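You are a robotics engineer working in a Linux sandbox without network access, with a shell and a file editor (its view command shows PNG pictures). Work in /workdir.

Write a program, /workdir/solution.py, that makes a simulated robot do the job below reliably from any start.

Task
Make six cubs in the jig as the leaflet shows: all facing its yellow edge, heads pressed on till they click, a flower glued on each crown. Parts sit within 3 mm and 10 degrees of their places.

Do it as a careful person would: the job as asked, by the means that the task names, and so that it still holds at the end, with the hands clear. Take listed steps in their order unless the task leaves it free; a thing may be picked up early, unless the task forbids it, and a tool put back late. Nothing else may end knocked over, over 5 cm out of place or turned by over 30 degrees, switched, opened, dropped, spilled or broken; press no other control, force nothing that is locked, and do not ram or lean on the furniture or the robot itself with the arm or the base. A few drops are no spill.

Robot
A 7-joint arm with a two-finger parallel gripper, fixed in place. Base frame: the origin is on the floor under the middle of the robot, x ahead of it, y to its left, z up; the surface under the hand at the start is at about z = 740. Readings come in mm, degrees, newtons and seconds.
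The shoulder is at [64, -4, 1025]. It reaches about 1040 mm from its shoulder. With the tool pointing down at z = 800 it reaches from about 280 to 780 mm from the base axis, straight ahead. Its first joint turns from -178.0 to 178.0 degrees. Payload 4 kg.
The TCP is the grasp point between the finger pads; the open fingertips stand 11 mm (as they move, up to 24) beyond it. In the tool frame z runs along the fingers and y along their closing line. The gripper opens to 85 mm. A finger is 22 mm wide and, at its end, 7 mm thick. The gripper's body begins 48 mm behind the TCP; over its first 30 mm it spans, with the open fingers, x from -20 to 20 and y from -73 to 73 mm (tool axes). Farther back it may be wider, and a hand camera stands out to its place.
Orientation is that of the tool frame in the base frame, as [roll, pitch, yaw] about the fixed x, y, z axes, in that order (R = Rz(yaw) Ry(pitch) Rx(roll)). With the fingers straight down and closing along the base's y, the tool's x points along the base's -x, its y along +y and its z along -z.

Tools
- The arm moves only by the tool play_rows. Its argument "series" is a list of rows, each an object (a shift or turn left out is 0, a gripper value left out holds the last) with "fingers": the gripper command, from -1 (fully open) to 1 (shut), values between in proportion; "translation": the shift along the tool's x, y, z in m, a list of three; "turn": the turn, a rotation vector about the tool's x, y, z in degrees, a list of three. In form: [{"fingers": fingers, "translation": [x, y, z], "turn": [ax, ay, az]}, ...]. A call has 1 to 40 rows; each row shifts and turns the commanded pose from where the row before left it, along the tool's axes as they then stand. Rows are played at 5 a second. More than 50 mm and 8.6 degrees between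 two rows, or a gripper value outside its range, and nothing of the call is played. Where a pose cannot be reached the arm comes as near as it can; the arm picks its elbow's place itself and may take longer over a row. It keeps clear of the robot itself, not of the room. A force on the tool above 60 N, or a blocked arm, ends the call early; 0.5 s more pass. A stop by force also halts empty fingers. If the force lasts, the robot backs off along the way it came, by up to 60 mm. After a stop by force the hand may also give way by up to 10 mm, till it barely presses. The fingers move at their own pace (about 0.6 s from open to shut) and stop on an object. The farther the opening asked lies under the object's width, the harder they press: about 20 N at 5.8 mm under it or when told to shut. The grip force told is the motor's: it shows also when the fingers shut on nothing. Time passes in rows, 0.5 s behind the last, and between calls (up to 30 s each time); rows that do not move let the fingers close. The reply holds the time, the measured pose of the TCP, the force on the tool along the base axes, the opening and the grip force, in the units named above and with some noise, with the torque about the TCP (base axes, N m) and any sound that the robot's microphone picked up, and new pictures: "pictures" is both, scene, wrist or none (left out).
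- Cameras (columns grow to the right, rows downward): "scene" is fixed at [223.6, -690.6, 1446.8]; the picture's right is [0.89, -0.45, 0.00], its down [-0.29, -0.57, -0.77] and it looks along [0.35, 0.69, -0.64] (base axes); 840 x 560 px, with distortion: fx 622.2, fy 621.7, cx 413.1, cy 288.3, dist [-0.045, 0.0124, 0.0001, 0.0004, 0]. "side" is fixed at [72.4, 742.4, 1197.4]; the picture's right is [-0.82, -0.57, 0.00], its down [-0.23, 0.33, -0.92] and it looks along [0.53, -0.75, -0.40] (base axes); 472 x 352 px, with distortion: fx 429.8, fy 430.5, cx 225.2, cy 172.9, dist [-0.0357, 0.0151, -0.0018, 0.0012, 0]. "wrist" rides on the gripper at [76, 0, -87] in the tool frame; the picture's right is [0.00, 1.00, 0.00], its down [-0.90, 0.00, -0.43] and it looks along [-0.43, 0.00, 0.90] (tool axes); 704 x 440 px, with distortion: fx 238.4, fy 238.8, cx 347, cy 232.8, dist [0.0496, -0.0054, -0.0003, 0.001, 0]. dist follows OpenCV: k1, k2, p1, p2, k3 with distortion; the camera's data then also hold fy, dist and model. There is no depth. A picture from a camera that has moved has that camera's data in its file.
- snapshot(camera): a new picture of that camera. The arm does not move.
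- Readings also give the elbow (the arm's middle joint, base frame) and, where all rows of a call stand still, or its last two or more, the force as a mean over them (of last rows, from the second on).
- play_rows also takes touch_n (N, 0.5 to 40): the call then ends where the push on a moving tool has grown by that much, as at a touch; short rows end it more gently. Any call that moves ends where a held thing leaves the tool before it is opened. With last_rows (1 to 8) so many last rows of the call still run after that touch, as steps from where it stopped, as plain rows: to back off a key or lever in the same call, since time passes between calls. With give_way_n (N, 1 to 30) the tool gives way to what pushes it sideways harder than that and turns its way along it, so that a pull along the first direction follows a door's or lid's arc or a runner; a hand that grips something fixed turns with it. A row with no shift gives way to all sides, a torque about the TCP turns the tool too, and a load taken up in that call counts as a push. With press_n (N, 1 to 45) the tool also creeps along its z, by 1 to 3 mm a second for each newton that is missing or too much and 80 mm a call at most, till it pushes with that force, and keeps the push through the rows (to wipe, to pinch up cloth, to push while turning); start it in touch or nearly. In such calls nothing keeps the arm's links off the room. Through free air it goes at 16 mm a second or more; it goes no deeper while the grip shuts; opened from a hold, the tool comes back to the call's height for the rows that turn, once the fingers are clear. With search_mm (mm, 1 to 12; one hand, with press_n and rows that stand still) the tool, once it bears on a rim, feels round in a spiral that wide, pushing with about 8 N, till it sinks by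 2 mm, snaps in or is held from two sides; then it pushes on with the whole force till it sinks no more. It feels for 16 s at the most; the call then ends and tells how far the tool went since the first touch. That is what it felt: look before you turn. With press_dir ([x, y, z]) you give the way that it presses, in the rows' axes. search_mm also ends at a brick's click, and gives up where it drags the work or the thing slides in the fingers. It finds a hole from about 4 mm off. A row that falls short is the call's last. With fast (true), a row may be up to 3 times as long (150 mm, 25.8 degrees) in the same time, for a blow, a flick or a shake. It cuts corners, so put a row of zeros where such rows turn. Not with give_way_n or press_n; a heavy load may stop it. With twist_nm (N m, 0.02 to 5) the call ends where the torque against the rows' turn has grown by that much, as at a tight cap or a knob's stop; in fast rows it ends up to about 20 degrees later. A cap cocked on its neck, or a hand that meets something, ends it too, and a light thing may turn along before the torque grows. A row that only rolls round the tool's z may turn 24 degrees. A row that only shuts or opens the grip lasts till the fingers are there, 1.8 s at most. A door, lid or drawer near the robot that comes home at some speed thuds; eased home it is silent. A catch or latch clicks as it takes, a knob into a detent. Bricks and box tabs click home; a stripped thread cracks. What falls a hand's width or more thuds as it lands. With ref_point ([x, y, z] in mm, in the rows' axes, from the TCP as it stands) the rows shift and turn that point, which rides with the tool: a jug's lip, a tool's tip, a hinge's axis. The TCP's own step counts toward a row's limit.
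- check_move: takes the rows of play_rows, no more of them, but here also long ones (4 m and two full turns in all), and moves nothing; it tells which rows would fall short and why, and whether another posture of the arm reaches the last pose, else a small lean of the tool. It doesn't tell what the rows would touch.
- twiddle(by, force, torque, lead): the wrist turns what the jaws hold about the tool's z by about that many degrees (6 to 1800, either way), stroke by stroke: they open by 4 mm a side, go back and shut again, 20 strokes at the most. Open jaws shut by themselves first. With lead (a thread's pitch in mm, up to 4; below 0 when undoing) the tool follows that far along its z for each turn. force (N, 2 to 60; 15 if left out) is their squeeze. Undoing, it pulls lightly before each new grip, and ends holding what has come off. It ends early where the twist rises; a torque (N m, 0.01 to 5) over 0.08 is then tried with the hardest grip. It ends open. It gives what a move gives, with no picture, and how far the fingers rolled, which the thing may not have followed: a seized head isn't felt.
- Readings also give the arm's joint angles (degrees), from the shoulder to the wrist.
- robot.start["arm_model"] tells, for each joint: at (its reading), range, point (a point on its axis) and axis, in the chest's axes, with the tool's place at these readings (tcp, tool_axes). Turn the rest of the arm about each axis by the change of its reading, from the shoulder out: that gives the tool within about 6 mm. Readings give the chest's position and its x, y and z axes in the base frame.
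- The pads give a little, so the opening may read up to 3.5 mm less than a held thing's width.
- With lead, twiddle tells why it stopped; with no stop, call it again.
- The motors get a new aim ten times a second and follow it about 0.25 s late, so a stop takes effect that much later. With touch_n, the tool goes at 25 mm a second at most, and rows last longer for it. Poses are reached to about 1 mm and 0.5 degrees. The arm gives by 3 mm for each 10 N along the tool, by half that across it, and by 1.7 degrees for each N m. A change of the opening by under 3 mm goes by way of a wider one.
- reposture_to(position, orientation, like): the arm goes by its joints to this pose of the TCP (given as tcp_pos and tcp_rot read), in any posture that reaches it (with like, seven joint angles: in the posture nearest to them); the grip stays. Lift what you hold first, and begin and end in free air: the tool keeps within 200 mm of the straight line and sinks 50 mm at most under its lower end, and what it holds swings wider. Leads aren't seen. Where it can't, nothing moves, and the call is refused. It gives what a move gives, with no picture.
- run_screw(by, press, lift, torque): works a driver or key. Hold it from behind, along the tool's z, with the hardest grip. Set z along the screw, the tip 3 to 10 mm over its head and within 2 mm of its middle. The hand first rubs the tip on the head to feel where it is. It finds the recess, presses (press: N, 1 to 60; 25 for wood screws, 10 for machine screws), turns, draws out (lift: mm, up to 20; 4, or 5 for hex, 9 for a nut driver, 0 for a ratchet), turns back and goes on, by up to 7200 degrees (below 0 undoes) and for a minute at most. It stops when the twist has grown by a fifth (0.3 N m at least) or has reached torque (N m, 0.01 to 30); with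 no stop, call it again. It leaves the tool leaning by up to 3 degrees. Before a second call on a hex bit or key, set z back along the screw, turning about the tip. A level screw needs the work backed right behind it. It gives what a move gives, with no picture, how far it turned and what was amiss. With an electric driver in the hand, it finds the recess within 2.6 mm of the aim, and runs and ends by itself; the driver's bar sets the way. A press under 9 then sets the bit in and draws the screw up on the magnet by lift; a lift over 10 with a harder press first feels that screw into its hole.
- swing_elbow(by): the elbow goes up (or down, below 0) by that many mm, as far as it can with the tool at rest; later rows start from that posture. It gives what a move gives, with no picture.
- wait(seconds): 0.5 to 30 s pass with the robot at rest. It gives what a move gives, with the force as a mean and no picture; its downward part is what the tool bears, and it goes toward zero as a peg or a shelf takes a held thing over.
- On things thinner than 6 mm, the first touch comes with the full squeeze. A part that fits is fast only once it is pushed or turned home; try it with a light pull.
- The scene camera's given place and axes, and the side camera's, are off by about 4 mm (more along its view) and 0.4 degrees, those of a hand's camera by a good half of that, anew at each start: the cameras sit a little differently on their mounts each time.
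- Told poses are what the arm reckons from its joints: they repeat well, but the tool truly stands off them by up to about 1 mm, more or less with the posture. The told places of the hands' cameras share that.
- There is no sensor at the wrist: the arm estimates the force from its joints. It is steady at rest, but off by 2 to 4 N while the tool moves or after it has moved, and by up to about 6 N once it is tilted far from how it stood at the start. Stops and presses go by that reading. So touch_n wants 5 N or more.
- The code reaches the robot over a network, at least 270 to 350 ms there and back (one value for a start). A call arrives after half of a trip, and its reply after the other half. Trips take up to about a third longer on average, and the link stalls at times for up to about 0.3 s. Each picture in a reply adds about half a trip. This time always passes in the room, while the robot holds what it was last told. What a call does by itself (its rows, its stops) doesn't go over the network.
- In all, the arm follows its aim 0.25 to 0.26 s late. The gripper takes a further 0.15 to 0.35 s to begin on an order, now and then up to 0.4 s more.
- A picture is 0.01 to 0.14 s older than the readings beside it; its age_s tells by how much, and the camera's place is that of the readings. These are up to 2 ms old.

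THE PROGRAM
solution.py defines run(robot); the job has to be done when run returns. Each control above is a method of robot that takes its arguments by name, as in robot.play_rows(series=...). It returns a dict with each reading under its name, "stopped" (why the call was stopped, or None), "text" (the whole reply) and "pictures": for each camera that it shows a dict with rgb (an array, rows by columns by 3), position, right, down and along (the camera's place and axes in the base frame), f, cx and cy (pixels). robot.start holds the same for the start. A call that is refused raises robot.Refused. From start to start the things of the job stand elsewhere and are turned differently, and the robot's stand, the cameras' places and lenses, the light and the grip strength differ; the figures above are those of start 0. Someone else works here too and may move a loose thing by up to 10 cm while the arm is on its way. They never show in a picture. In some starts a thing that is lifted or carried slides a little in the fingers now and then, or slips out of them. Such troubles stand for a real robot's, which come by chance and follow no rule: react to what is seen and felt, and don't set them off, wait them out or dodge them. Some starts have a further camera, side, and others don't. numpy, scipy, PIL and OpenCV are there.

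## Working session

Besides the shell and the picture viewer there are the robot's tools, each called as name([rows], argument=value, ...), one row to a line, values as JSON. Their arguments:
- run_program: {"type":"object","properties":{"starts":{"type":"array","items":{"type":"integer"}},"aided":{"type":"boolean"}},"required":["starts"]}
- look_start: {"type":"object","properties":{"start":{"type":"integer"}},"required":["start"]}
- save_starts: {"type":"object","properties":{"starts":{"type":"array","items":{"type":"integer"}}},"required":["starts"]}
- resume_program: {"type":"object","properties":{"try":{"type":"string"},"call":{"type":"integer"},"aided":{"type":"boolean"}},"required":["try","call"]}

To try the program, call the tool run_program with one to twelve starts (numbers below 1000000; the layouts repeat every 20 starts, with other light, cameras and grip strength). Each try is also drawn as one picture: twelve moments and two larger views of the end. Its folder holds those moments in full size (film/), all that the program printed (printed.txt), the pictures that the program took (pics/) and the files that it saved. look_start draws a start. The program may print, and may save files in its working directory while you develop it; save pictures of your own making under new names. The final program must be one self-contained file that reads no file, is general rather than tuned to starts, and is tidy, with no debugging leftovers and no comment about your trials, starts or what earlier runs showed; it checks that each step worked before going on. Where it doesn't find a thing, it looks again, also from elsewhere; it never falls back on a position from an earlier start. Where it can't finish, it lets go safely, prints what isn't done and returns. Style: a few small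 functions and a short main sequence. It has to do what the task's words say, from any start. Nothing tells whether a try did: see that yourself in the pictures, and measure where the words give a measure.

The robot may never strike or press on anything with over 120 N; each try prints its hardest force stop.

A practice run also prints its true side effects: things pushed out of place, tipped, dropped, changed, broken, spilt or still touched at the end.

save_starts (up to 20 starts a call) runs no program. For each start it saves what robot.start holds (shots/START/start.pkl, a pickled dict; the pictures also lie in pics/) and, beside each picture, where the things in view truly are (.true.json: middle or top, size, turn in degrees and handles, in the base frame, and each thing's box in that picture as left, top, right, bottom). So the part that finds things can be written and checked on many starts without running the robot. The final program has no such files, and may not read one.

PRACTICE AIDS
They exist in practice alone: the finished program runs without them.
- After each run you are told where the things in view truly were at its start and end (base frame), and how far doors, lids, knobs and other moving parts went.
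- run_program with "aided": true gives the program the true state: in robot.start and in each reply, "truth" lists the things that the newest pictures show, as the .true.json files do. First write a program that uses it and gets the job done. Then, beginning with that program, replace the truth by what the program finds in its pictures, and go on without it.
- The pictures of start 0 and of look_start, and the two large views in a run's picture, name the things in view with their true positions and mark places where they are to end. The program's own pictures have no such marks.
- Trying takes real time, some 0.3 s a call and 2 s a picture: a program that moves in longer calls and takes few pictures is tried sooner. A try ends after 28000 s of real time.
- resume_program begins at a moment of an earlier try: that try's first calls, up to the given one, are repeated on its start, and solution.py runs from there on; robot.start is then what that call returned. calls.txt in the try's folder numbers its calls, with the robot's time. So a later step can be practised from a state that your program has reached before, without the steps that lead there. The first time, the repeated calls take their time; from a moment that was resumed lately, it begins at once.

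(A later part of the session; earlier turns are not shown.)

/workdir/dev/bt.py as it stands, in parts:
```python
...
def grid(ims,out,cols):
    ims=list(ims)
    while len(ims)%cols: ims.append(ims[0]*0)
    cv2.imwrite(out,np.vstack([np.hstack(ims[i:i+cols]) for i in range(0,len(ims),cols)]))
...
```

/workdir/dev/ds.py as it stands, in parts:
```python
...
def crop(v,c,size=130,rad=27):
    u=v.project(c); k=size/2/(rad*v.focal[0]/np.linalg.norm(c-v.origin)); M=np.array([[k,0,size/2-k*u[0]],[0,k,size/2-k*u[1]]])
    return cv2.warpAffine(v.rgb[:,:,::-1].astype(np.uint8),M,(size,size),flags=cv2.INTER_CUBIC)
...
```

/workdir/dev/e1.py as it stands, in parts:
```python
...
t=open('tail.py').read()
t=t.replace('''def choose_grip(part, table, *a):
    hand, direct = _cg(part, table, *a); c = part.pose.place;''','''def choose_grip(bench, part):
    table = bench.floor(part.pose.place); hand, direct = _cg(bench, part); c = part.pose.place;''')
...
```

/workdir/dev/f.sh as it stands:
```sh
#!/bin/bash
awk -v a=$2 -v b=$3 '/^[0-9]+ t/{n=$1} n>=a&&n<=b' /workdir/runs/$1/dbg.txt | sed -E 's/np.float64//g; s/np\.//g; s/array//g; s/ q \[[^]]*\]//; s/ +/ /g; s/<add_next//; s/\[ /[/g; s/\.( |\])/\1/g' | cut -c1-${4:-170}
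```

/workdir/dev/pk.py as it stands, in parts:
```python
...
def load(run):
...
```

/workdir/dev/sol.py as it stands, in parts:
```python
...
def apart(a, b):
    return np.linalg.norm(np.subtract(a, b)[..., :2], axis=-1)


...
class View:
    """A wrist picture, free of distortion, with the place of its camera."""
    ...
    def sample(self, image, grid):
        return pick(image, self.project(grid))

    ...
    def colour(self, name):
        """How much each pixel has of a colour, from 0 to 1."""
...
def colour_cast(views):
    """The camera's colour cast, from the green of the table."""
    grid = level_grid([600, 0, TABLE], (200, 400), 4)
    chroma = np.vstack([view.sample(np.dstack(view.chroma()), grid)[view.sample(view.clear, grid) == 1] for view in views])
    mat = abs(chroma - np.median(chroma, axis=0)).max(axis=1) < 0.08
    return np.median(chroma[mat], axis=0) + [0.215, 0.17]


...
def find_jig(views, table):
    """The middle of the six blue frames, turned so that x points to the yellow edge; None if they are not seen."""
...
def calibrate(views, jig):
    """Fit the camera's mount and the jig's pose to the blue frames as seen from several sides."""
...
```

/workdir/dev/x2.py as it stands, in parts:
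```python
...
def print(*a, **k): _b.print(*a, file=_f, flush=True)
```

run_program(starts=[8,10,11,16,17,18], aided=true)

```text
start 8: the program ran to its end; ended at 1475 s after 311 calls; force stops 0; side effects: cub head is still touched; picture: runs/021_start8/film.png
truly, at the start (base frame, mm): large cub body middle [525.0, 261.0, 759.0], turned 110.0 degrees; large flower middle [647.0, -29.0, 744.0], turned 9.0 degrees; large cub body middle [677.0, 170.0, 755.0], turned 131.0 degrees; large flower middle [661.0, -94.0, 744.0], turned -84.0 degrees; large cub body middle [660.0, 398.0, 755.0], turned -174.0 degrees; large flower middle [428.0, -15.0, 744.0], turned 174.0 degrees; large cub body middle [612.0, 145.0, 755.0], turned 163.0 degrees; large flower middle [488.0, -22.0, 744.0], turned -75.0 degrees; large cub body middle [463.0, 247.0, 759.0], turned 116.0 degrees; large flower middle [767.0, 168.0, 744.0], turned -149.0 degrees; large cub body middle [609.0, 409.0, 755.0], turned -80.0 degrees; large flower middle [788.0, -107.0, 744.0], turned -164.0 degrees; large cub head middle [396.0, -327.0, 754.0], turned -35.0 degrees; large cub head middle [815.0, -338.0, 754.0], turned -91.0 degrees; large cub head middle [662.0, -188.0, 758.0], turned -134.0 degrees; large cub head middle [407.0, -126.0, 754.0], turned 75.0 degrees
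truly, at the end (base frame, mm): large cub body middle [543.0, -74.0, 769.0], turned -92.0 degrees; large cub body middle [544.0, 53.0, 769.0], turned -90.0 degrees; large flower middle [661.0, -94.0, 744.0], turned -84.0 degrees; large cub body middle [543.0, -10.0, 769.0], turned -91.0 degrees; large flower middle [428.0, -15.0, 744.0], turned 174.0 degrees; large cub body middle [632.0, -44.0, 764.0], turned -155.0 degrees; large flower middle [488.0, -22.0, 744.0], turned -75.0 degrees; large cub body middle [606.0, -73.0, 769.0], turned -89.0 degrees; large flower middle [767.0, 168.0, 744.0], turned -149.0 degrees; large cub body middle [605.0, -10.0, 769.0], turned -90.0 degrees; large flower middle [788.0, -107.0, 744.0], turned -164.0 degrees; large cub head middle [396.0, -327.0, 754.0], turned -35.0 degrees; large cub head middle [815.0, -338.0, 754.0], turned -91.0 degrees; large cub head middle [662.0, -188.0, 758.0], turned -134.0 degrees; large cub head middle [407.0, -126.0, 754.0], turned 75.0 degrees; large cub head middle [593.0, -242.0, 758.0], turned 146.0 degrees
65: stopped in row 18: the held thing left the tool; the commanded pose is
191: no loose body is in sight
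211: the body is no longer where it was
293: a place is out of the arm's reach
295: a place is out of the arm's reach
297: a place is out of the arm's reach
299: a place is out of the arm's reach
301: a place is out of the arm's reach
303: a place is out of the arm's reach
305: a place is out of the arm's reach
307: a place is out of the arm's reach
309: a place is out of the arm's reach
311: a place is out of the arm's reach
Stopped: a place is out of the arm's reach. Not done: body 6, head 1, head 2, head 3, head 4, head 5, head 6, flower 1, flower 2, flower 3, flower 4, flower 5, flower 6
calls 311 time 1474.6 real 1673

start 10: the program ran to its end; ended at 1345 s after 526 calls; force stops 0; side effects: none; picture: runs/021_start10/film.png
truly, at the start (base frame, mm): large cub body middle [470.0, 553.0, 755.0], turned -38.0 degrees; large flower middle [647.0, 87.0, 744.0], turned -13.0 degrees; large cub body middle [546.0, 548.0, 755.0], turned 76.0 degrees; large flower middle [648.0, 32.0, 744.0], turned 99.0 degrees; large cub body middle [631.0, 325.0, 759.0], turned 91.0 degrees; large flower middle [614.0, 269.0, 744.0], turned 50.0 degrees; large cub body middle [743.0, 362.0, 755.0], turned 93.0 degrees; large flower middle [783.0, 291.0, 744.0], turned -19.0 degrees; large cub body middle [636.0, 433.0, 759.0], turned 74.0 degrees; large flower middle [783.0, 114.0, 744.0], turned 22.0 degrees; large cub body middle [436.0, 118.0, 755.0], turned -170.0 degrees; large flower middle [859.0, -148.0, 744.0], turned 163.0 degrees; large cub head middle [358.0, -35.0, 754.0], turned -35.0 degrees; large cub head middle [542.0, -284.0, 754.0], turned 72.0 degrees; large cub head middle [564.0, -128.0, 758.0], turned -82.0 degrees; large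 cub head middle [649.0, -45.0, 758.0], turned 12.0 degrees
truly, at the end (base frame, mm): large cub body middle [605.0, 141.0, 769.0], turned -90.0 degrees; large flower middle [544.0, 75.0, 809.0], turned -18.0 degrees; large cub body middle [605.0, 77.0, 769.0], turned -90.0 degrees; large flower middle [607.0, 203.0, 809.0], turned 125.0 degrees; large cub body middle [606.0, 204.0, 769.0], turned -90.0 degrees; large flower middle [544.0, 140.0, 809.0], turned -18.0 degrees; large cub body middle [543.0, 75.0, 769.0], turned -90.0 degrees; large flower middle [545.0, 203.0, 809.0], turned -90.0 degrees; large cub body middle [544.0, 140.0, 769.0], turned -90.0 degrees; large flower middle [606.0, 139.0, 809.0], turned 54.0 degrees; large cub body middle [543.0, 203.0, 769.0], turned -90.0 degrees; large flower middle [606.0, 76.0, 809.0], turned -162.0 degrees; large cub head middle [605.0, 204.0, 791.0], turned -92.0 degrees; large cub head middle [543.0, 203.0, 791.0], turned -90.0 degrees; large cub head middle [543.0, 140.0, 791.0], turned -91.0 degrees; large cub head middle [604.0, 141.0, 791.0], turned -92.0 degrees
17: the body is no longer where it was
155: stopped in row 2: the held thing left the tool; the commanded pose is 
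495: the bottle does not go into its stand
calls 526 time 1344.7 real 1547

start 11: the program ran to its end; ended at 1319 s after 520 calls; force stops 0; side effects: none; picture: runs/021_start11/film.png
truly, at the start (base frame, mm): large cub body middle [641.0, 330.0, 755.0], turned -86.0 degrees; large flower middle [736.0, 118.0, 744.0], turned 166.0 degrees; large cub body middle [452.0, -44.0, 755.0], turned 58.0 degrees; large flower middle [728.0, -109.0, 748.0], turned -77.0 degrees; large cub body middle [737.0, 212.0, 755.0], turned 58.0 degrees; large flower middle [787.0, -73.0, 744.0], turned 97.0 degrees; large cub body middle [404.0, 136.0, 755.0], turned 90.0 degrees; large cub body middle [468.0, 164.0, 755.0], turned 164.0 degrees; large flower middle [673.0, -229.0, 744.0], turned -105.0 degrees; large cub body middle [495.0, 23.0, 755.0], turned 15.0 degrees; large flower middle [789.0, 70.0, 744.0], turned 84.0 degrees; large cub head middle [672.0, -351.0, 758.0], turned -152.0 degrees; large cub head middle [554.0, -314.0, 758.0], turned -136.0 degrees; large cub head middle [752.0, -453.0, 754.0], turned -120.0 degrees; large cub head middle [383.0, -305.0, 754.0], turned 49.0 degrees; large cub head middle [470.0, -459.0, 754.0], turned -84.0 degrees
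truly, at the end (base frame, mm): large cub body middle [543.0, -46.0, 769.0], turned -90.0 degrees; large flower middle [544.0, -173.0, 809.0], turned 125.0 degrees; large cub body middle [605.0, -110.0, 769.0], turned -90.0 degrees; large flower middle [607.0, -175.0, 809.0], turned -90.0 degrees; large cub body middle [543.0, -173.0, 769.0], turned -90.0 degrees; large flower middle [544.0, -46.0, 809.0], turned -162.0 degrees; large cub body middle [605.0, -174.0, 769.0], turned -90.0 degrees; large flower middle [606.0, -46.0, 809.0], turned -162.0 degrees; large cub body middle [543.0, -110.0, 769.0], turned -91.0 degrees; large flower middle [607.0, -110.0, 809.0], turned -18.0 degrees; large cub body middle [605.0, -45.0, 769.0], turned -90.0 degrees; large flower middle [544.0, -110.0, 809.0], turned 126.0 degrees; large cub head middle [604.0, -45.0, 791.0], turned -91.0 degrees; large cub head middle [543.0, -110.0, 791.0], turned -90.0 degrees; large cub head middle [604.0, -110.0, 791.0], turned -92.0 degrees; large cub head middle [605.0, -174.0, 791.0], turned -92.0 degrees
89: the body does not go into its pocket
457: something is in the way round the flower
464: something is in the way round the flower
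471: something is in the way round the flower
calls 520 time 1319.0 real 1525

start 16: the program ran to its end; ended at 1237 s after 469 calls; force stops 0; side effects: none; picture: runs/021_start16/film.png
truly, at the start (base frame, mm): large cub body middle [662.0, 370.0, 759.0], turned -14.0 degrees; large flower middle [655.0, 219.0, 744.0], turned 117.0 degrees; large cub body middle [585.0, 492.0, 755.0], turned -25.0 degrees; large flower middle [612.0, 223.0, 744.0], turned -27.0 degrees; large cub body middle [664.0, 287.0, 759.0], turned -51.0 degrees; large flower middle [451.0, 170.0, 744.0], turned 4.0 degrees; large cub body middle [763.0, 447.0, 755.0], turned -146.0 degrees; large flower middle [399.0, 144.0, 744.0], turned -113.0 degrees; large cub body middle [433.0, 292.0, 755.0], turned 62.0 degrees; large flower middle [781.0, 79.0, 744.0], turned 62.0 degrees; large cub body middle [409.0, 487.0, 755.0], turned -60.0 degrees; large flower middle [699.0, 64.0, 748.0], turned 161.0 degrees; large cub head middle [664.0, -366.0, 754.0], turned 23.0 degrees; large cub head middle [424.0, -5.0, 754.0], turned -162.0 degrees; large cub head middle [499.0, -168.0, 754.0], turned 19.0 degrees; large cub head middle [569.0, -172.0, 758.0], turned 115.0 degrees
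truly, at the end (base frame, mm): large cub body middle [605.0, 26.0, 769.0], turned -90.0 degrees; large flower middle [544.0, 26.0, 809.0], turned 126.0 degrees; large cub body middle [543.0, 154.0, 769.0], turned -90.0 degrees; large flower middle [544.0, 89.0, 809.0], turned -90.0 degrees; large cub body middle [605.0, 154.0, 769.0], turned -89.0 degrees; large flower middle [606.0, 26.0, 809.0], turned -18.0 degrees; large cub body middle [543.0, 89.0, 769.0], turned -90.0 degrees; large flower middle [607.0, 91.0, 809.0], turned -163.0 degrees; large cub body middle [606.0, 91.0, 769.0], turned -90.0 degrees; large flower middle [607.0, 155.0, 809.0], turned 125.0 degrees; large cub body middle [543.0, 27.0, 769.0], turned -90.0 degrees; large flower middle [544.0, 154.0, 809.0], turned 126.0 degrees; large cub head middle [605.0, 26.0, 791.0], turned -90.0 degrees; large cub head middle [542.0, 26.0, 791.0], turned -89.0 degrees; large cub head middle [542.0, 89.0, 791.0], turned -92.0 degrees; large cub head middle [543.0, 154.0, 791.0], turned -86.0 degrees
calls 469 time 1237.0 real 1462

start 17: the program ran to its end; ended at 1380 s after 557 calls; force stops 0; side effects: none; picture: runs/021_start17/film.png
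truly, at the start (base frame, mm): large cub body middle [648.0, 274.0, 759.0], turned -98.0 degrees; large flower middle [811.0, 261.0, 744.0], turned -34.0 degrees; large cub body middle [400.0, 316.0, 755.0], turned 70.0 degrees; large flower middle [654.0, -11.0, 744.0], turned 43.0 degrees; large cub body middle [584.0, 120.0, 755.0], turned -20.0 degrees; large flower middle [768.0, -174.0, 744.0], turned -155.0 degrees; large cub body middle [792.0, 72.0, 755.0], turned -179.0 degrees; large flower middle [672.0, 111.0, 744.0], turned 128.0 degrees; large cub body middle [580.0, 409.0, 755.0], turned -156.0 degrees; large flower middle [766.0, 134.0, 744.0], turned -140.0 degrees; large cub body middle [581.0, 190.0, 759.0], turned 111.0 degrees; large flower middle [744.0, -333.0, 744.0], turned -136.0 degrees; large cub head middle [363.0, -89.0, 754.0], turned 168.0 degrees; large cub head middle [638.0, -409.0, 754.0], turned -111.0 degrees; large cub head middle [456.0, -433.0, 754.0], turned -92.0 degrees; large cub head middle [671.0, -223.0, 758.0], turned -126.0 degrees
truly, at the end (base frame, mm): large cub body middle [544.0, -10.0, 769.0], turned -90.0 degrees; large flower middle [607.0, -10.0, 809.0], turned -90.0 degrees; large cub body middle [543.0, 54.0, 769.0], turned -90.0 degrees; large flower middle [606.0, -74.0, 809.0], turned 54.0 degrees; large cub body middle [606.0, 54.0, 769.0], turned -90.0 degrees; large flower middle [544.0, -10.0, 809.0], turned -19.0 degrees; large cub body middle [605.0, -74.0, 769.0], turned -90.0 degrees; large flower middle [606.0, 54.0, 809.0], turned 125.0 degrees; large cub body middle [542.0, -73.0, 769.0], turned -90.0 degrees; large flower middle [544.0, 53.0, 809.0], turned -163.0 degrees; large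 cub body middle [606.0, -9.0, 769.0], turned -90.0 degrees; large flower middle [544.0, -75.0, 809.0], turned -91.0 degrees; large cub head middle [604.0, -74.0, 791.0], turned -88.0 degrees; large cub head middle [605.0, -9.0, 791.0], turned -91.0 degrees; large cub head middle [542.0, -73.0, 791.0], turned -91.0 degrees; large cub head middle [605.0, 54.0, 791.0], turned -91.0 degrees
166: the head did not click
390: the flower did not stick
428: the flower did not stick
calls 557 time 1379.8 real 1532

start 18: the program ran to its end; ended at 1359 s after 519 calls; force stops 0; side effects: none; picture: runs/021_start18/film.png
truly, at the start (base frame, mm): large cub body middle [464.0, 120.0, 755.0], turned -161.0 degrees; large flower middle [794.0, 145.0, 744.0], turned -80.0 degrees; large cub body middle [463.0, 367.0, 755.0], turned 12.0 degrees; large flower middle [761.0, 218.0, 744.0], turned 1.0 degrees; large cub body middle [630.0, 308.0, 759.0], turned 39.0 degrees; large flower middle [715.0, 93.0, 748.0], turned 4.0 degrees; large cub body middle [710.0, 256.0, 755.0], turned -84.0 degrees; large flower middle [453.0, -18.0, 744.0], turned 130.0 degrees; large cub body middle [565.0, 127.0, 755.0], turned -27.0 degrees; large flower middle [728.0, 177.0, 744.0], turned 78.0 degrees; large cub body middle [666.0, 399.0, 755.0], turned 173.0 degrees; large flower middle [774.0, -349.0, 744.0], turned 91.0 degrees; large cub head middle [643.0, -429.0, 754.0], turned -147.0 degrees; large cub head middle [421.0, -234.0, 754.0], turned 137.0 degrees; large cub head middle [652.0, -210.0, 758.0], turned 37.0 degrees; large cub head middle [408.0, -130.0, 754.0], turned -160.0 degrees
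truly, at the end (base frame, mm): large cub body middle [543.0, -10.0, 769.0], turned -90.0 degrees; large flower middle [606.0, -10.0, 809.0], turned -162.0 degrees; large cub body middle [543.0, -75.0, 769.0], turned -90.0 degrees; large flower middle [544.0, 54.0, 809.0], turned -90.0 degrees; large cub body middle [605.0, -10.0, 769.0], turned -90.0 degrees; large flower middle [607.0, 52.0, 809.0], turned 127.0 degrees; large cub body middle [543.0, 53.0, 769.0], turned -89.0 degrees; large flower middle [543.0, -10.0, 809.0], turned 126.0 degrees; large cub body middle [605.0, 53.0, 769.0], turned -91.0 degrees; large flower middle [606.0, -74.0, 809.0], turned 125.0 degrees; large cub body middle [605.0, -75.0, 769.0], turned -90.0 degrees; large flower middle [545.0, -74.0, 809.0], turned -18.0 degrees; large cub head middle [604.0, -75.0, 791.0], turned -88.0 degrees; large cub head middle [542.0, 53.0, 791.0], turned -90.0 degrees; large cub head middle [604.0, 53.0, 791.0], turned -89.0 degrees; large cub head middle [604.0, -10.0, 791.0], turned -89.0 degrees
125: the head is no longer where it was
432: the flower did not stick
calls 519 time 1359.0 real 1561
```

```bash
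cd /workdir/dev; ./f.sh 021_start8 58 72 200; echo ...; grep -nE "LYING|SETBACK" ../runs/021_start8/dbg.txt | sed -E 's/np.float64//g; s/array//g' | cut -c1-130 | head -40
```

```text
58 t170 look<let_go<leave n4 [544.5 53.6 840.6] [180 -0 113] F [-0 -0 1] w 19.8 0.0 
 fit leave body [546.1 53.3 768.7] yaw -179.8 lean 0.1 share 0.44 | true [544.0, 53.0, 769.0] yaw -180 tilt 0 err [1 0.3 -0.3] 0
59 t174 look<examine<find n18 [560.1 130.3 910.4] [180 -10 13] F [0 1 1] w 85.1 0.0 
 fit standing body [613.7 144.4 756.7] yaw 73.1 lean 0.0 share 0.69 | true [612.0, 145.0, 755.0] yaw 73 tilt 0 err [2 0.4 1.7] 0
 choose_grip [(([613.7, 144.4, 788.1]), (7.1), 0), True_]
60 t178 look<take<add_body n7 [614 144 842.8] [180 0 7] F [0 1 1] w 24.3 0.0 
 fit take body [613.7 144.3 754.9] yaw 73.0 lean 0.0 share 0.59 | true [612.0, 145.0, 755.0] yaw 73 tilt 0 err [2 0.3 -0.1] 0
61 t179 close_in<take<add_body n1 [613.2 143.5 817.1] [180 0 7] F [-0 0 1] w 24.3 0.1 
62 t181 feel<take<add_body n4 [614.7 144.3 785.8] [180 0 7] F [-0 0 2] w 24.3 0.2 
63 t183 grip<take<add_body n1 [615.1 145.1 787.2] [180 -0 7] F [-0 0 4] w 8.7 24.1 
 held body [-2.2 -0.3 32.2] tilt 0 rel yaw 67
64 t184 take<add_body n3 [614.5 144.3 811.2] [180 0 7] F [0 1 0] w 8.7 23.8 
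 held body [-2.4 -1.2 32.2] tilt 1 rel yaw 67
65 t189 carry<line_up<add_body n18 [607.1 -73 828.3] [180 0 114] F [1 0 -0] w 0.0 17.7 stopped in row 18: the held thing left the tool; the command 
 SETBACK stopped in row 18: the held thing left the tool; the commanded pose is now the measured one
66 t191 wait<recover n0 [607.1 -73.1 828.3] [180 0 114] F [1 1 -1] w 0.0 17.6 
67 t192 grip<recover n1 [607.1 -73.1 828.3] [180 0 114] F [0 0 -1] w 6.1 0.1 
68 t194 recover n5 [606.8 -73.1 930.1] [180 -0 114] F [-0 1 2] w 6.1 0.1 
69 t200 look<survey<find n19 [379.7 -450 999.2] [-180 0 0] F [1 2 -0] w 85.1 0.1 
70 t203 look<survey<find n10 [379.9 -224.8 1000.1] [-180 0 0] F [0 -0 1] w 85.1 0.0 
71 t206 look<survey<find n10 [379.5 -0.1 1000 ] [-180 0 0] F [0 1 0] w 85.1 0.1 
72 t209 look<survey<find n10 [379.3 224.9 999.9] [-180 0 0] F [-0 1 1] w 85.1 0.0 
...
113:  SETBACK stopped in row 18: the held thing left the tool; the commanded pose is now the measured one
194:    LYING body None
200:    LYING body None
206:    LYING body None
222:    LYING body None
229:    LYING body (([ 475.1, -414.1,  749.8]), 163, (0.21))
250:    LYING body None
268:    LYING body None
274:    LYING body None
281:    LYING body None
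297:    LYING body None
304:    LYING body None
310:    LYING body None
311:  SETBACK no loose body is in sight
334:    LYING body (([ 602.5, -248.6,  755.6]), 165, (0.21))
338:  SETBACK the body is no longer where it was
347:    LYING body None
353:    LYING body None
359:    LYING body None
375:    LYING body (([ 332.1, -196.8,  760.7]), 27, (0.2))
395:    LYING body None
401:    LYING body None
407:    LYING body None
425:    LYING body None
431:    LYING body None
437:    LYING body None
453:    LYING body (([426.3,  92. , 750.9]), 131, (0.21))
463:  SETBACK a place is out of the arm's reach
467:  SETBACK a place is out of the arm's reach
471:  SETBACK a place is out of the arm's reach
475:  SETBACK a place is out of the arm's reach
479:  SETBACK a place is out of the arm's reach
483:  SETBACK a place is out of the arm's reach
487:  SETBACK a place is out of the arm's reach
491:  SETBACK a place is out of the arm's reach
495:  SETBACK a place is out of the arm's reach
499:  SETBACK a place is out of the arm's reach
```

View /workdir/runs/021_start8/film.png

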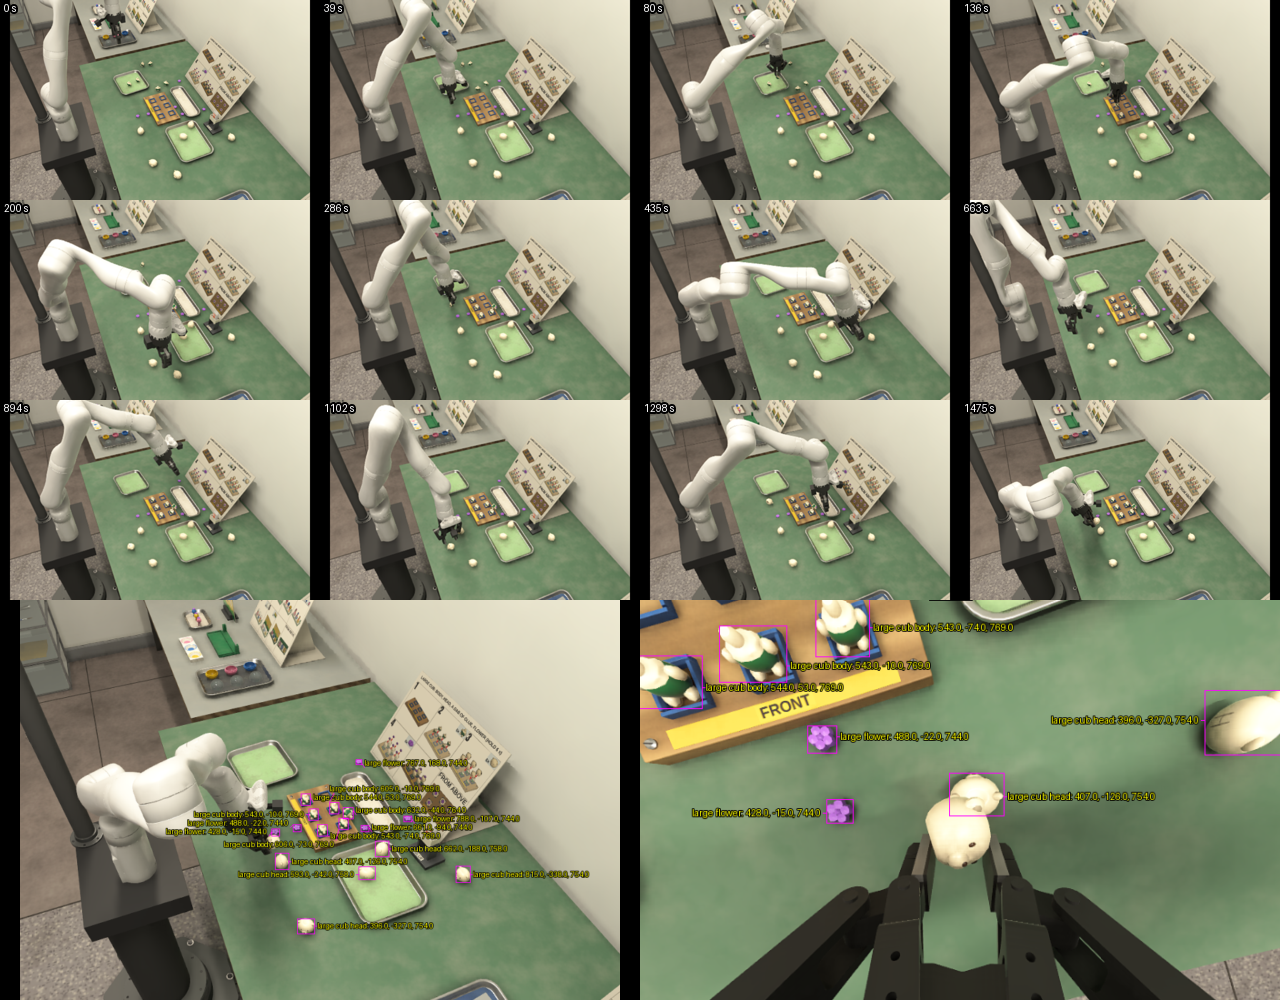

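```bash
cd /workdir/dev; cat pk.py; cat ds.py | head -40; ./f.sh 021_start8 69 100 130 | grep -v survey | head -50; ./f.sh 021_start8 283 296 200
```

```text
import pickle,cv2,numpy as np,glob,sys
def load(run):
    out={}
    with open(glob.glob(f'/workdir/runs/{run}/pics.pkl')[0],'rb') as f:
        while True:
            try: d=pickle.load(f)
            except EOFError: break
            for p in d['pictures'].values(): p['rgb']=cv2.imdecode(p['rgb'],1)
            out[d['n']]=d
    return out
def sheet(items,out,crop=None,scale=1,cols=3):
    ims=[]
    for lab,rgb in items:
        im=np.ascontiguousarray(rgb[:,:,::-1]).astype(np.uint8)
        if crop: im=im[crop[1]:crop[3],crop[0]:crop[2]]
        im=cv2.resize(im,None,fx=scale,fy=scale,interpolation=cv2.INTER_CUBIC)
        cv2.putText(im,str(lab),(3,16),0,.55,(0,0,255),2); ims.append(im)
    while len(ims)%cols: ims.append(ims[0]*0)
    cv2.imwrite(out,np.vstack([np.hstack(ims[i:i+cols]) for i in range(0,len(ims),cols)]))
if __name__=='__main__':
    D=load(sys.argv[1]); ns=[int(x) for x in sys.argv[2].split(',')]
    crop=eval(sys.argv[3]) if len(sys.argv)>3 else None
    sheet([(n,D[n]['pictures']['wrist']['rgb']) for n in ns],'/workdir/dev/a.png',crop,float(sys.argv[4]) if len(sys.argv)>4 else 1,int(sys.argv[5]) if len(sys.argv)>5 else 2)
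from bt import *
import glob,ast,os
def samples():
    if os.path.exists('/tmp/ds.pkl'): return pickle.load(open('/tmp/ds.pkl','rb'))
    out=[]
    for run in sorted(glob.glob('/workdir/runs/020_*')):
        run=run.split('/')[-1]; t=open(f'/workdir/runs/{run}/dbg.txt').read(); D=load(run)
        tint=[float(x) for x in re.findall(r'colour_cast \[array\(\[(.*?)\]',t)[-1].split(',')]
        V=[View(D[n],(0,0),np.zeros(6)) for n in range(2,10)]; tint=colour_cast(V)
        for v in V: v.tint=tint
        close=[View(d,tint,np.zeros(6)) for d in D.values() if d['where'][:2]==['look','get_bearings']]
        mount,jig=calibrate(V+close,find_jig(V,740))
        for m in re.finditer(r'SAMPLE (\d+) (\w+) (\[.*?\]) (\d+) (\S+)',t):
            n=int(m[1]); c=np.array(ast.literal_eval(m[3]))
            if c[2]<700: continue
            ns=[k for k in D if n<=k<=n+4 and D[k]['where']==['look']][:3]
            out.append(dict(run=run[9:],n=n,kind=m[2],c=c,tilt=int(m[4]),yaw=float(m[5]),reps=[D[k] for k in ns],tint=tint,mount=mount))
    pickle.dump(out,open('/tmp/ds.pkl','wb')); return out
def crop(v,c,size=130,rad=27):
    u=v.project(c); k=size/2/(rad*v.focal[0]/np.linalg.norm(c-v.origin)); M=np.array([[k,0,size/2-k*u[0]],[0,k,size/2-k*u[1]]])
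    return cv2.warpAffine(v.rgb[:,:,::-1].astype(np.uint8),M,(size,size),flags=cv2.INTER_CUBIC)
if __name__=='__main__':
    S=samples(); ims=[]; seen={}
    for s in sorted(S,key=lambda s:(s['kind'],s['tilt'])):
        key=(s['kind'],s['tilt']); seen[key]=seen.get(key,0)+1
        if seen[key]>(3 if s['tilt']==180 else 2 if s['tilt'] in (123,107,113,71) else 1) or len(s['reps'])<3: continue
        for d in s['reps']:
            im=crop(View(d,s['tint'],s['mount']),s['c'],140,16 if s['kind']=='flower' else 27); cv2.putText(im,f"{s['run']}/{s['n']} t{s['tilt']} z{s['c'][2]:.0f}",(2,11),0,.38,(0,0,255)); ims.append(im)
    print(seen); grid(ims,'a.png',9)
79 t232 look<find_stand<find n10 [624.9 -212.6 970.3] [180 -10 -19] F [1 1 2] w 85.1 0.1 
 fit find_stand glue [770.1 -238.2 740 ] yaw 5.3 lean 0.0 share 0.38 
80 t237 look<examine<find n15 [412.7 219.8 911.3] [-180 -10 28] F [1 2 1] w 85.1 0.0 
 fit standing body [464.2 247.3 756.7] yaw 25.2 lean 0.0 share 0.65 | true [463.0, 247.0, 759.0] yaw 26 tilt 0 err [2.2 0.8 -2.3] 
 choose_grip [(([464.2, 247.3, 788.1]), (91.2), 0), True_]
81 t242 look<take<add_body n13 [464 246.6 843.2] [180 0 91] F [0 0 1] w 23.6 0.0 
 fit take body [464.2 247.2 759.5] yaw 25.5 lean 0.0 share 0.58 | true [463.0, 247.0, 759.0] yaw 26 tilt 0 err [2.2 0.6 0.5] -0
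82 t243 close_in<take<add_body n1 [463.7 247.4 823 ] [180 0 91] F [-2 1 1] w 23.6 0.0 
83 t245 feel<take<add_body n4 [464.2 246.2 790.8] [180 0 91] F [0 0 1] w 23.6 0.1 
84 t247 grip<take<add_body n1 [464.3 246 791.3] [180 0 91] F [-0 -0 0] w 8.7 24.3 
 held body [1 0.7 32.3] tilt 1 rel yaw -66
85 t248 take<add_body n3 [464.9 246.9 815.9] [180 -0 91] F [-2 -0 1] w 8.7 24.0 
 held body [1 0.1 31.9] tilt 1 rel yaw -66
86 t255 carry<line_up<add_body n30 [608.6 -73.4 826.9] [180 0 -114] F [0 0 1] w 8.7 23.5 
 held body [1.6 2 31.9] tilt 1 rel yaw -66
 fit see_held body [609 -74.1 795.1] yaw 179.7 lean 0.2 share 0.48 | true [606.0, -74.0, 795.0] yaw -180 tilt 1 err [1.9 -0.1 0.1]
87 t257 close_in<line_up<add_body n1 [607.4 -73.8 811.8] [180 0 -113] F [-1 0 0] w 8.7 23.7 
 held body [1.1 2 31.8] tilt 1 rel yaw -66
88 t258 feel<add_body n2 [607.9 -73.1 801.3] [180 0 -113] F [1 -0 1] w 8.7 24.1 STOP 
 held body [0.7 1.7 32.3] tilt 0 rel yaw -66
89 t260 grip<let_go<leave n1 [607.9 -73.1 801.3] [180 0 -113] F [1 -0 1] w 19.8 0.1 
90 t262 look<let_go<leave n4 [607.8 -73.1 841.3] [180 0 -113] F [-1 0 1] w 19.8 0.0 
 fit leave body [608.6 -73.7 768.7] yaw -179.8 lean 0.1 share 0.46 | true [606.0, -73.0, 769.0] yaw -179 tilt 0 err [1.5 -0.7 -0.3
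91 t268 look<examine<find n24 [563.5 377 911.7] [180 -10 34] F [1 1 0] w 85.1 0.0 
 fit standing body [611.4 409.3 756.7] yaw -170.7 lean 0.0 share 0.73 | true [609.0, 409.0, 755.0] yaw -170 tilt 0 err [1.3 0.2 1.
 choose_grip [(([611.1, 409.2, 789.4]), (33.3), 8), False_]
92 t271 look<take<fetch n7 [605.7 404.7 844.3] [180 -8 33] F [0 1 1] w 23.6 0.0 
 fit take body [611.4 409.2 755.5] yaw -170.2 lean 0.0 share 0.59 | true [609.0, 409.0, 755.0] yaw -170 tilt 0 err [1.3 -0 0.5] -0
93 t273 close_in<take<fetch n1 [611.8 408.8 820.8] [180 -8 34] F [1 1 1] w 23.6 0.0 
94 t275 feel<take<fetch n4 [612.1 409.1 788.4] [180 -8 34] F [-1 1 1] w 23.6 0.0 
95 t276 grip<take<fetch n1 [611.9 409.2 788.9] [180 -8 34] F [-0 2 1] w 8.7 23.6 
 held body [-7.9 -0.7 33.1] tilt 0 rel yaw 156
96 t278 take<fetch<add_body n3 [611.8 409.4 814 ] [180 -8 34] F [1 1 1] w 8.7 23.3 
 held body [-7.4 -1.3 33.3] tilt 0 rel yaw 156
 choose_release [(([424.6, 76.1, 788 ]), (10.2), 8)]
97 t282 carry<set_down<fetch n13 [424.5 76.6 813.1] [-180 -8 10] F [-1 1 2] w 8.7 23.2 
 held body [-8.3 0 33.3] tilt 1 rel yaw 156
98 t284 feel<set_down<fetch n9 [425.6 76.6 789.1] [-180 -8 10] F [-1 1 2] w 8.7 23.6 STOP 
 held body [-8.2 -1 33.3] tilt 0 rel yaw 156
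99 t286 grip<let_go<set_down n1 [425.7 76.6 789.1] [-180 -8 10] F [-0 1 1] w 19.8 0.1 
100 t288 look<let_go<set_down n5 [419.8 75.5 828.6] [-180 -8 10] F [1 1 1] w 19.8 0.0 
283 t1388 look<survey<find n11 [622.5 -420.8 998.9] [-180 -20 0] F [1 2 1] w 84.7 0.1 
284 t1391 look<find_stand<find n9 [628.8 -217.3 970.1] [-180 -10 -19] F [-0 -0 0] w 84.7 0.0 
 fit find_stand glue [770 -238.4 740 ] yaw 5.3 lean 0.0 share 0.37 
285 t1396 look<examine<find n13 [370.9 77.5 911.8] [-180 -10 12] F [1 1 2] w 84.7 0.2 
 fit standing body [427.8 93.2 756.7] yaw 147.5 lean 0.0 share 0.21 
286 t1402 look<look_round<examine n19 [429.6 76.3 839.3] [180 10 -88] F [1 1 1] w 84.7 0.1 
287 t1409 look<look_round<examine n34 [422.9 104.7 839.1] [-180 10 112] F [-1 2 2] w 84.7 0.1 
 fit lying body [426.3 92 750.9] yaw 110.2 lean 130.5 share 0.21 
 LYING body (([426.3, 92 , 750.9]), 131, (0.21))
 choose_grip [(([426.3, 92.2, 770 ]), (92.2), 20), False_]
288 t1431 look<take<fetch n11 [424.4 109.8 822.4] [-180 20 93] F [1 0 2] w 47.9 0.1 
 fit take body [424.4 90.9 751.2] yaw 110.4 lean 130.5 share 0.13 
289 t1433 close_in<take<fetch n1 [423.8 89.9 802.9] [-180 20 93] F [-0 1 3] w 47.9 0.1 
290 t1435 feel<take<fetch n4 [424.4 91.6 770.7] [-180 20 93] F [0 0 3] w 47.9 0.1 
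291 t1437 grip<take<fetch n1 [424.5 91.4 771.1] [-180 20 93] F [0 0 2] w 30.4 23.5 
292 t1438 take<fetch<add_body n3 [424.4 91.5 796.6] [-180 20 93] F [0 0 2] w 30.4 23.3 
 choose_release [(([311.4, -258 , 755.9]), (-112.2), 60)]
293 t1444 carry<set_down<fetch n30 [370.6 -85.4 816.1] [-180 -20 -9] F [1 3 2] w 30.0 23.3 {'out of reach, approached as far as the arm can': 'row 16 (row 16: joint 4 at its end (1 is at the shoulder)
 SETBACK a place is out of the arm's reach
294 t1446 wait<recover n0 [370.7 -85.2 816.1] [-180 -20 -9] F [1 3 2] w 30.0 23.8 
 choose_release [(([311.4, -258 , 755.9]), (-112.2), 60)]
295 t1448 carry<set_down<recover n16 [370.6 -86.6 816.7] [-180 -20 -10] F [1 2 2] w 30.0 23.3 {'out of reach, approached as far as the arm can': 'row 2 (row 2: joint 4 at its end (1 is at the shoulder
 SETBACK a place is out of the arm's reach
296 t1449 wait<recover n0 [370.4 -86.5 816.6] [-180 -20 -10] F [1 1 2] w 30.0 23.3 
 choose_release [(([311.4, -258 , 755.9]), (-112.2), 60)]
```

```bash
cd /workdir/dev; cat bt.py; cat > t6.py <<'EOF'
from bt import *
from ds import crop
def setup(run):
    D=load(run); V=[View(D[n],(0,0),np.zeros(6)) for n in range(2,10)]; tint=colour_cast(V)
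    for v in V: v.tint=tint
    close=[View(d,tint,np.zeros(6)) for d in D.values() if d['where'][:2]==['look','get_bearings']]
    mount,jig=calibrate(V+close,find_jig(V,740)); return D,tint,mount,jig
if __name__=='__main__':
    D,tint,mount,jig=setup('021_start8'); c=np.array([632,-44,764.]); ims=[]
    ns=[n for n in D if n>125 and D[n]['where'][:2]==['look','survey']][:18]
    for n in ns:
        v=View(D[n],tint,mount)
        if v.sample(v.clear,c[None,None])[0,0]<1 or apart(v.origin,c)>260: continue
        ims.append(crop(v,c,240,70)); v.rgb=np.dstack([v.colour('cub')*255]*3); ims.append(crop(v,c,240,70))
    grid(ims,'a.png',6)
    print([ (t['centre'],t['tilt'],t['yaw']) for t in D[ns[2]]['truth'] if apart(t['centre'],c)<5])
EOF
python t6.py
```

```text
import sys,re; from pk import *; import sol; from sol import *
np.set_printoptions(suppress=True,precision=1,linewidth=200)
def state(run):
    t=open(f'/workdir/runs/{run}/dbg.txt').read()
    tint=eval(re.findall(r'colour_cast (.*)',t)[-1]); 
    array=np.array
    mount,jig=eval(re.findall(r'calibrate (.*)',t)[-1])
    return tint,mount,jig,t
def tcp(d): return Pose(np.array(d['tcp_pos']),Rotation.from_euler('xyz',d['tcp_rot'],degrees=True))
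def overlay(shape,pose,v,label='',size=300):
    allp=np.vstack([p for p,_ in shape]); c=pose.apply(allp.mean(0)); rad=np.linalg.norm(allp-allp.mean(0),axis=1).max()+9
    u=v.project(c); k=size/2/(rad*v.focal[0]/np.linalg.norm(c-v.origin)); M=np.array([[k,0,size/2-k*u[0]],[0,k,size/2-k*u[1]]])
    im=cv2.warpAffine(v.rgb[:,:,::-1].astype(np.uint8),M,(size,size),flags=cv2.INTER_CUBIC)
    for p in v.project(pose.apply(outline(shape,pose,v)[0]))[::2]: cv2.circle(im,tuple(int(x) for x in np.clip((M@[*p,1])*8,-9999,9999)),5,(0,0,255),-1,cv2.LINE_AA,3)
    cv2.putText(im,label,(2,12),0,.42,(255,0,0)); return im
def grid(ims,out,cols):
    ims=list(ims)
    while len(ims)%cols: ims.append(ims[0]*0)
    cv2.imwrite(out,np.vstack([np.hstack(ims[i:i+cols]) for i in range(0,len(ims),cols)]))
if __name__=='__main__':
    shape=[(p-[0,0,103],c) for p,c in BOTTLE]; noz=NOZZLE-[0,0,103]; ims=[]
    nominal=Pose(np.zeros(3),pointing(180,-27)).backed(12).inverse()
    for run in ('015_start2','015_start3','015_start4','015_start5'):
        tint,mount,jig,t=state(run); D=load(run)
        for n,d in D.items():
            if d['where'][:1]==['take_bottle'] or d['where'][:2]==['look','dab']:
                v=View(d,tint,mount); T=tcp(d)
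                starts=[T*nominal*Pose(np.array([a*0.4,0,0]),Rotation.from_rotvec([0,a,0],degrees=True)) for a in (-10,-5,0,5,10)]
                pose,share=best_fit(shape,[v],starts,[3,2,1.5,4,5,6],reaches=(6,4,3,2,1.5,1.5))
                h=(T*nominal).inverse()*pose
                print(run[-1],n,d['where'][0][:4],round(share,2),h.place,h.turn.as_rotvec(degrees=True),'noz',h.apply(noz)-noz)
                if run[-1] in '45': ims.append(overlay(shape,pose,v,f'{run[-1]} {n} {share:.2f}',260))
    grid(ims[:21],'a.png',7)
[([632.0, -44.0, 764.0], 107, -155.0)]
```

View /workdir/dev/a.png

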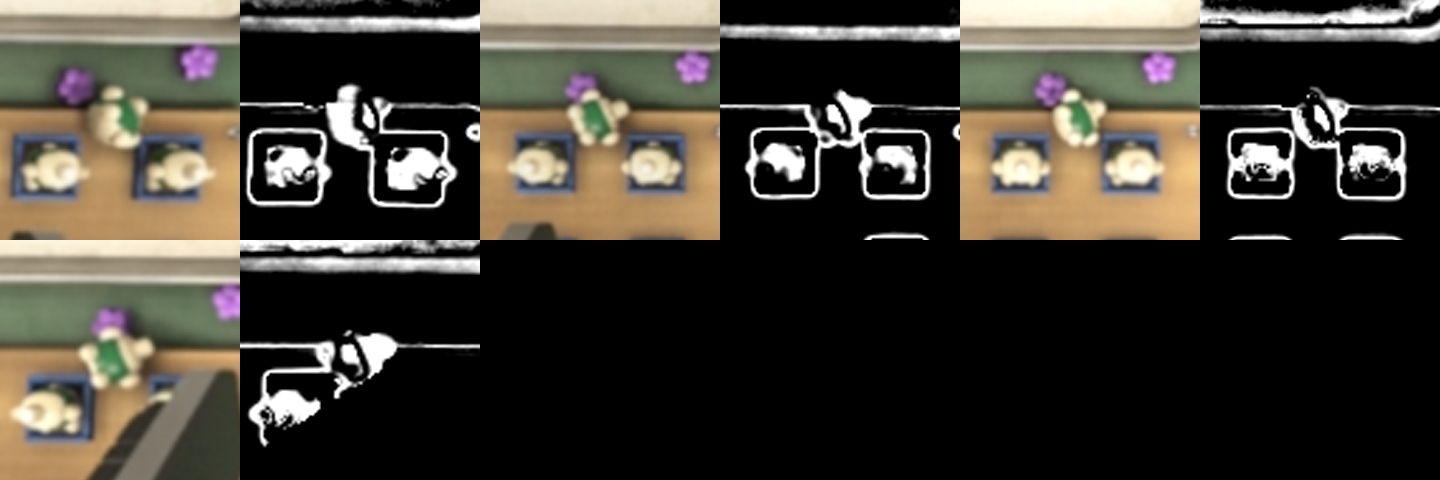

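```bash
cd /workdir/runs; for f in $(grep -l "SETBACK stopped in row.*held thing left" */dbg.txt); do echo "== $f"; grep -E "^[0-9]+ t" $f | grep -B2 "held thing left" | sed -E 's/ q \[[^]]*\]//; s/ +/ /g; s/ F \[[^]]*\]//; s/: the held.*//' | cut -c1-120 | head -8; done 2>/dev/null | head -70
```

```text
== 015_start5/dbg.txt
27 t92 grip<take<fetch n1 [776.5 468.1 790.3] [180. -36. 48.] w 8.5 28.8 
28 t94 take<fetch<add_body n3 [776.5 467.7 815.5] [180. -36. 48.] w 8.5 28.6 
29 t96 set_down<fetch<add_body n21 [746.4 438.3 932.8] [-180. -37. 37.] w 0.0 20.4 stopped in row 6
--
136 t354 feel<take<fetch n4 [721. 175.5 769.8] [-180. -16. 42.] w 30.4 0.0 STOP 
137 t355 grip<take<fetch n1 [722.3 175.9 773.8] [180. -16. 42.] w 18.0 28.7 
138 t356 take<fetch<add_flower n3 [722. 175.1 780.4] [180. -16. 42.] w 0.0 20.5 stopped in row 3
== 018_start10/dbg.txt
19 t73 feel<take<fetch n4 [634.9 431.8 796.2] [-180. -8. 32.] w 23.6 0.1 
20 t74 grip<take<fetch n1 [635.1 432.2 798.5] [-180. -8. 32.] w 0.0 22.3 
21 t76 recover n3 [634. 430.9 817.8] [-180. -8. 32.] w 2.8 0.0 stopped in row 3
--
49 t139 feel<take<fetch n4 [745.3 360.4 795.1] [-180. -16. 27.] w 24.4 0.1 
50 t141 grip<take<fetch n1 [744.7 360.1 796.3] [-180. -16. 27.] w 0.0 21.7 
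51 t142 recover n3 [741.6 358.8 808.7] [-180. -17. 27.] w 2.8 0.2 stopped in row 3
--
== 018_start11/dbg.txt
19 t76 feel<take<fetch n4 [736. 211.9 790.7] [180. -8. 16.] w 23.5 0.0 
20 t78 grip<take<fetch n1 [737.1 212.3 794.2] [180. -8. 16.] w 0.0 14.8 
21 t79 recover n3 [734.9 211.1 813. ] [180. -8. 16.] w 4.1 0.0 stopped in row 3
--
36 t112 feel<take<add_body n4 [582.2 78.9 795.1] [180. 0. 86.] w 24.1 0.1 
37 t114 grip<take<add_body n1 [582.8 79.5 798.1] [180. 0. 86.] w 0.0 15.3 
38 t115 recover n3 [583.1 79.8 811. ] [180. 0. 86.] w 4.1 0.1 stopped in row 3
== 018_start16/dbg.txt
275 t688 feel<take<fetch n4 [540.6 289.2 779.1] [180. -36. -66.] w 50.8 0.2 STOP 
276 t690 grip<take<fetch n1 [541. 289.9 781.1] [-180. -36. -66.] w 33.6 19.9 
277 t692 take<fetch<add_head n3 [540.9 288.8 803.9] [-180. -36. -66.] w 0.0 16.6 stopped in row 3
== 018_start17/dbg.txt
201 t520 grip<take<fetch n1 [ 739.3 -335.2 767.4] [-180. -30. 8.] w 19.6 27.7 
202 t521 take<fetch<add_flower n3 [ 739.6 -335.1 792.1] [-180. -30. 8.] w 19.6 27.8 
203 t524 carry<set_down<fetch n17 [ 642.7 -228.4 839.4] [-180. -30. -20.] w 0.0 23.7 stopped in row 8
== 020_start10/dbg.txt
21 t74 grip<take n1 [614.5 272.2 764.5] [180. -0. 85.] w 19.6 32.2 
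22 t76 take n3 [614.5 272.1 789.6] [180. -0. 85.] w 19.6 31.8 
23 t79 carry n22 [440.9 -2.9 836.5] [-180. 12. 63.] w 0.0 26.0 stopped in row 12
== 020_start17/dbg.txt
94 t263 grip<take n1 [666.9 116. 765.4] [180. 0. -51.] w 19.6 27.8 
95 t264 take n3 [667.2 116.7 790. ] [180. 0. -51.] w 19.6 0.0 
96 t265 carry n16 [668. 116.6 793.4] [-180. -0. -51.] w 0.0 22.9 stopped in row 2
== 020_start18/dbg.txt
80 t239 grip<take n1 [714.7 80.6 769.9] [-180. 10. -87.] w 20.5 27.2 
81 t240 take n3 [715.3 80.1 794.9] [-180. 10. -86.] w 20.5 27.0 
82 t242 carry n29 [665.5 98. 819.1] [-180. 3. -59.] w 0.0 20.1 stopped in row 6
== 020_start8/dbg.txt
21 t76 grip<take n1 [765.9 168.2 765.5] [180. -8. -5.] w 19.8 23.7 
22 t78 take n3 [765.8 168.5 790.7] [180. -8. -5.] w 19.8 23.9 
23 t81 carry n22 [ 474.1 -101.2 837. ] [-180. 10. -82.] w 0.0 19.5 stopped in row 14
--
135 t381 grip<take n1 [611. 409.1 789.9] [-180. -8. 34.] w 8.7 23.2 
136 t382 take n3 [610.9 409.2 814.6] [-180. -8. 34.] w 8.7 24.4 
137 t384 carry n14 [584.2 375.4 834.9] [180. -12. 42.] w 0.0 18.6 stopped in row 4
== 021_start10/dbg.txt
153 t392 grip<take<add_head n1 [424.2 140.7 769.6] [-180. -0. 6.] w 34.8 32.0 
154 t394 take<add_head<add_next n3 [424.3 140.7 795.3] [-180. -0. 6.] w 24.8 2.6 
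155 t395 carry<line_up<add_head n16 [424.3 141.5 797.1] [-180. -0. 6.] w 0.0 23.9 stopped in row 2
== 021_start8/dbg.txt
63 t183 grip<take<add_body n1 [615.1 145.1 787.2] [180. -0. 7.] w 8.7 24.1 
64 t184 take<add_body<add_next n3 [614.5 144.3 811.2] [180. 0. 7.] w 8.7 23.8 
65 t189 carry<line_up<add_body n18 [607.1 -73. 828.3] [180. 0. 114.] w 0.0 17.7 stopped in row 18
```

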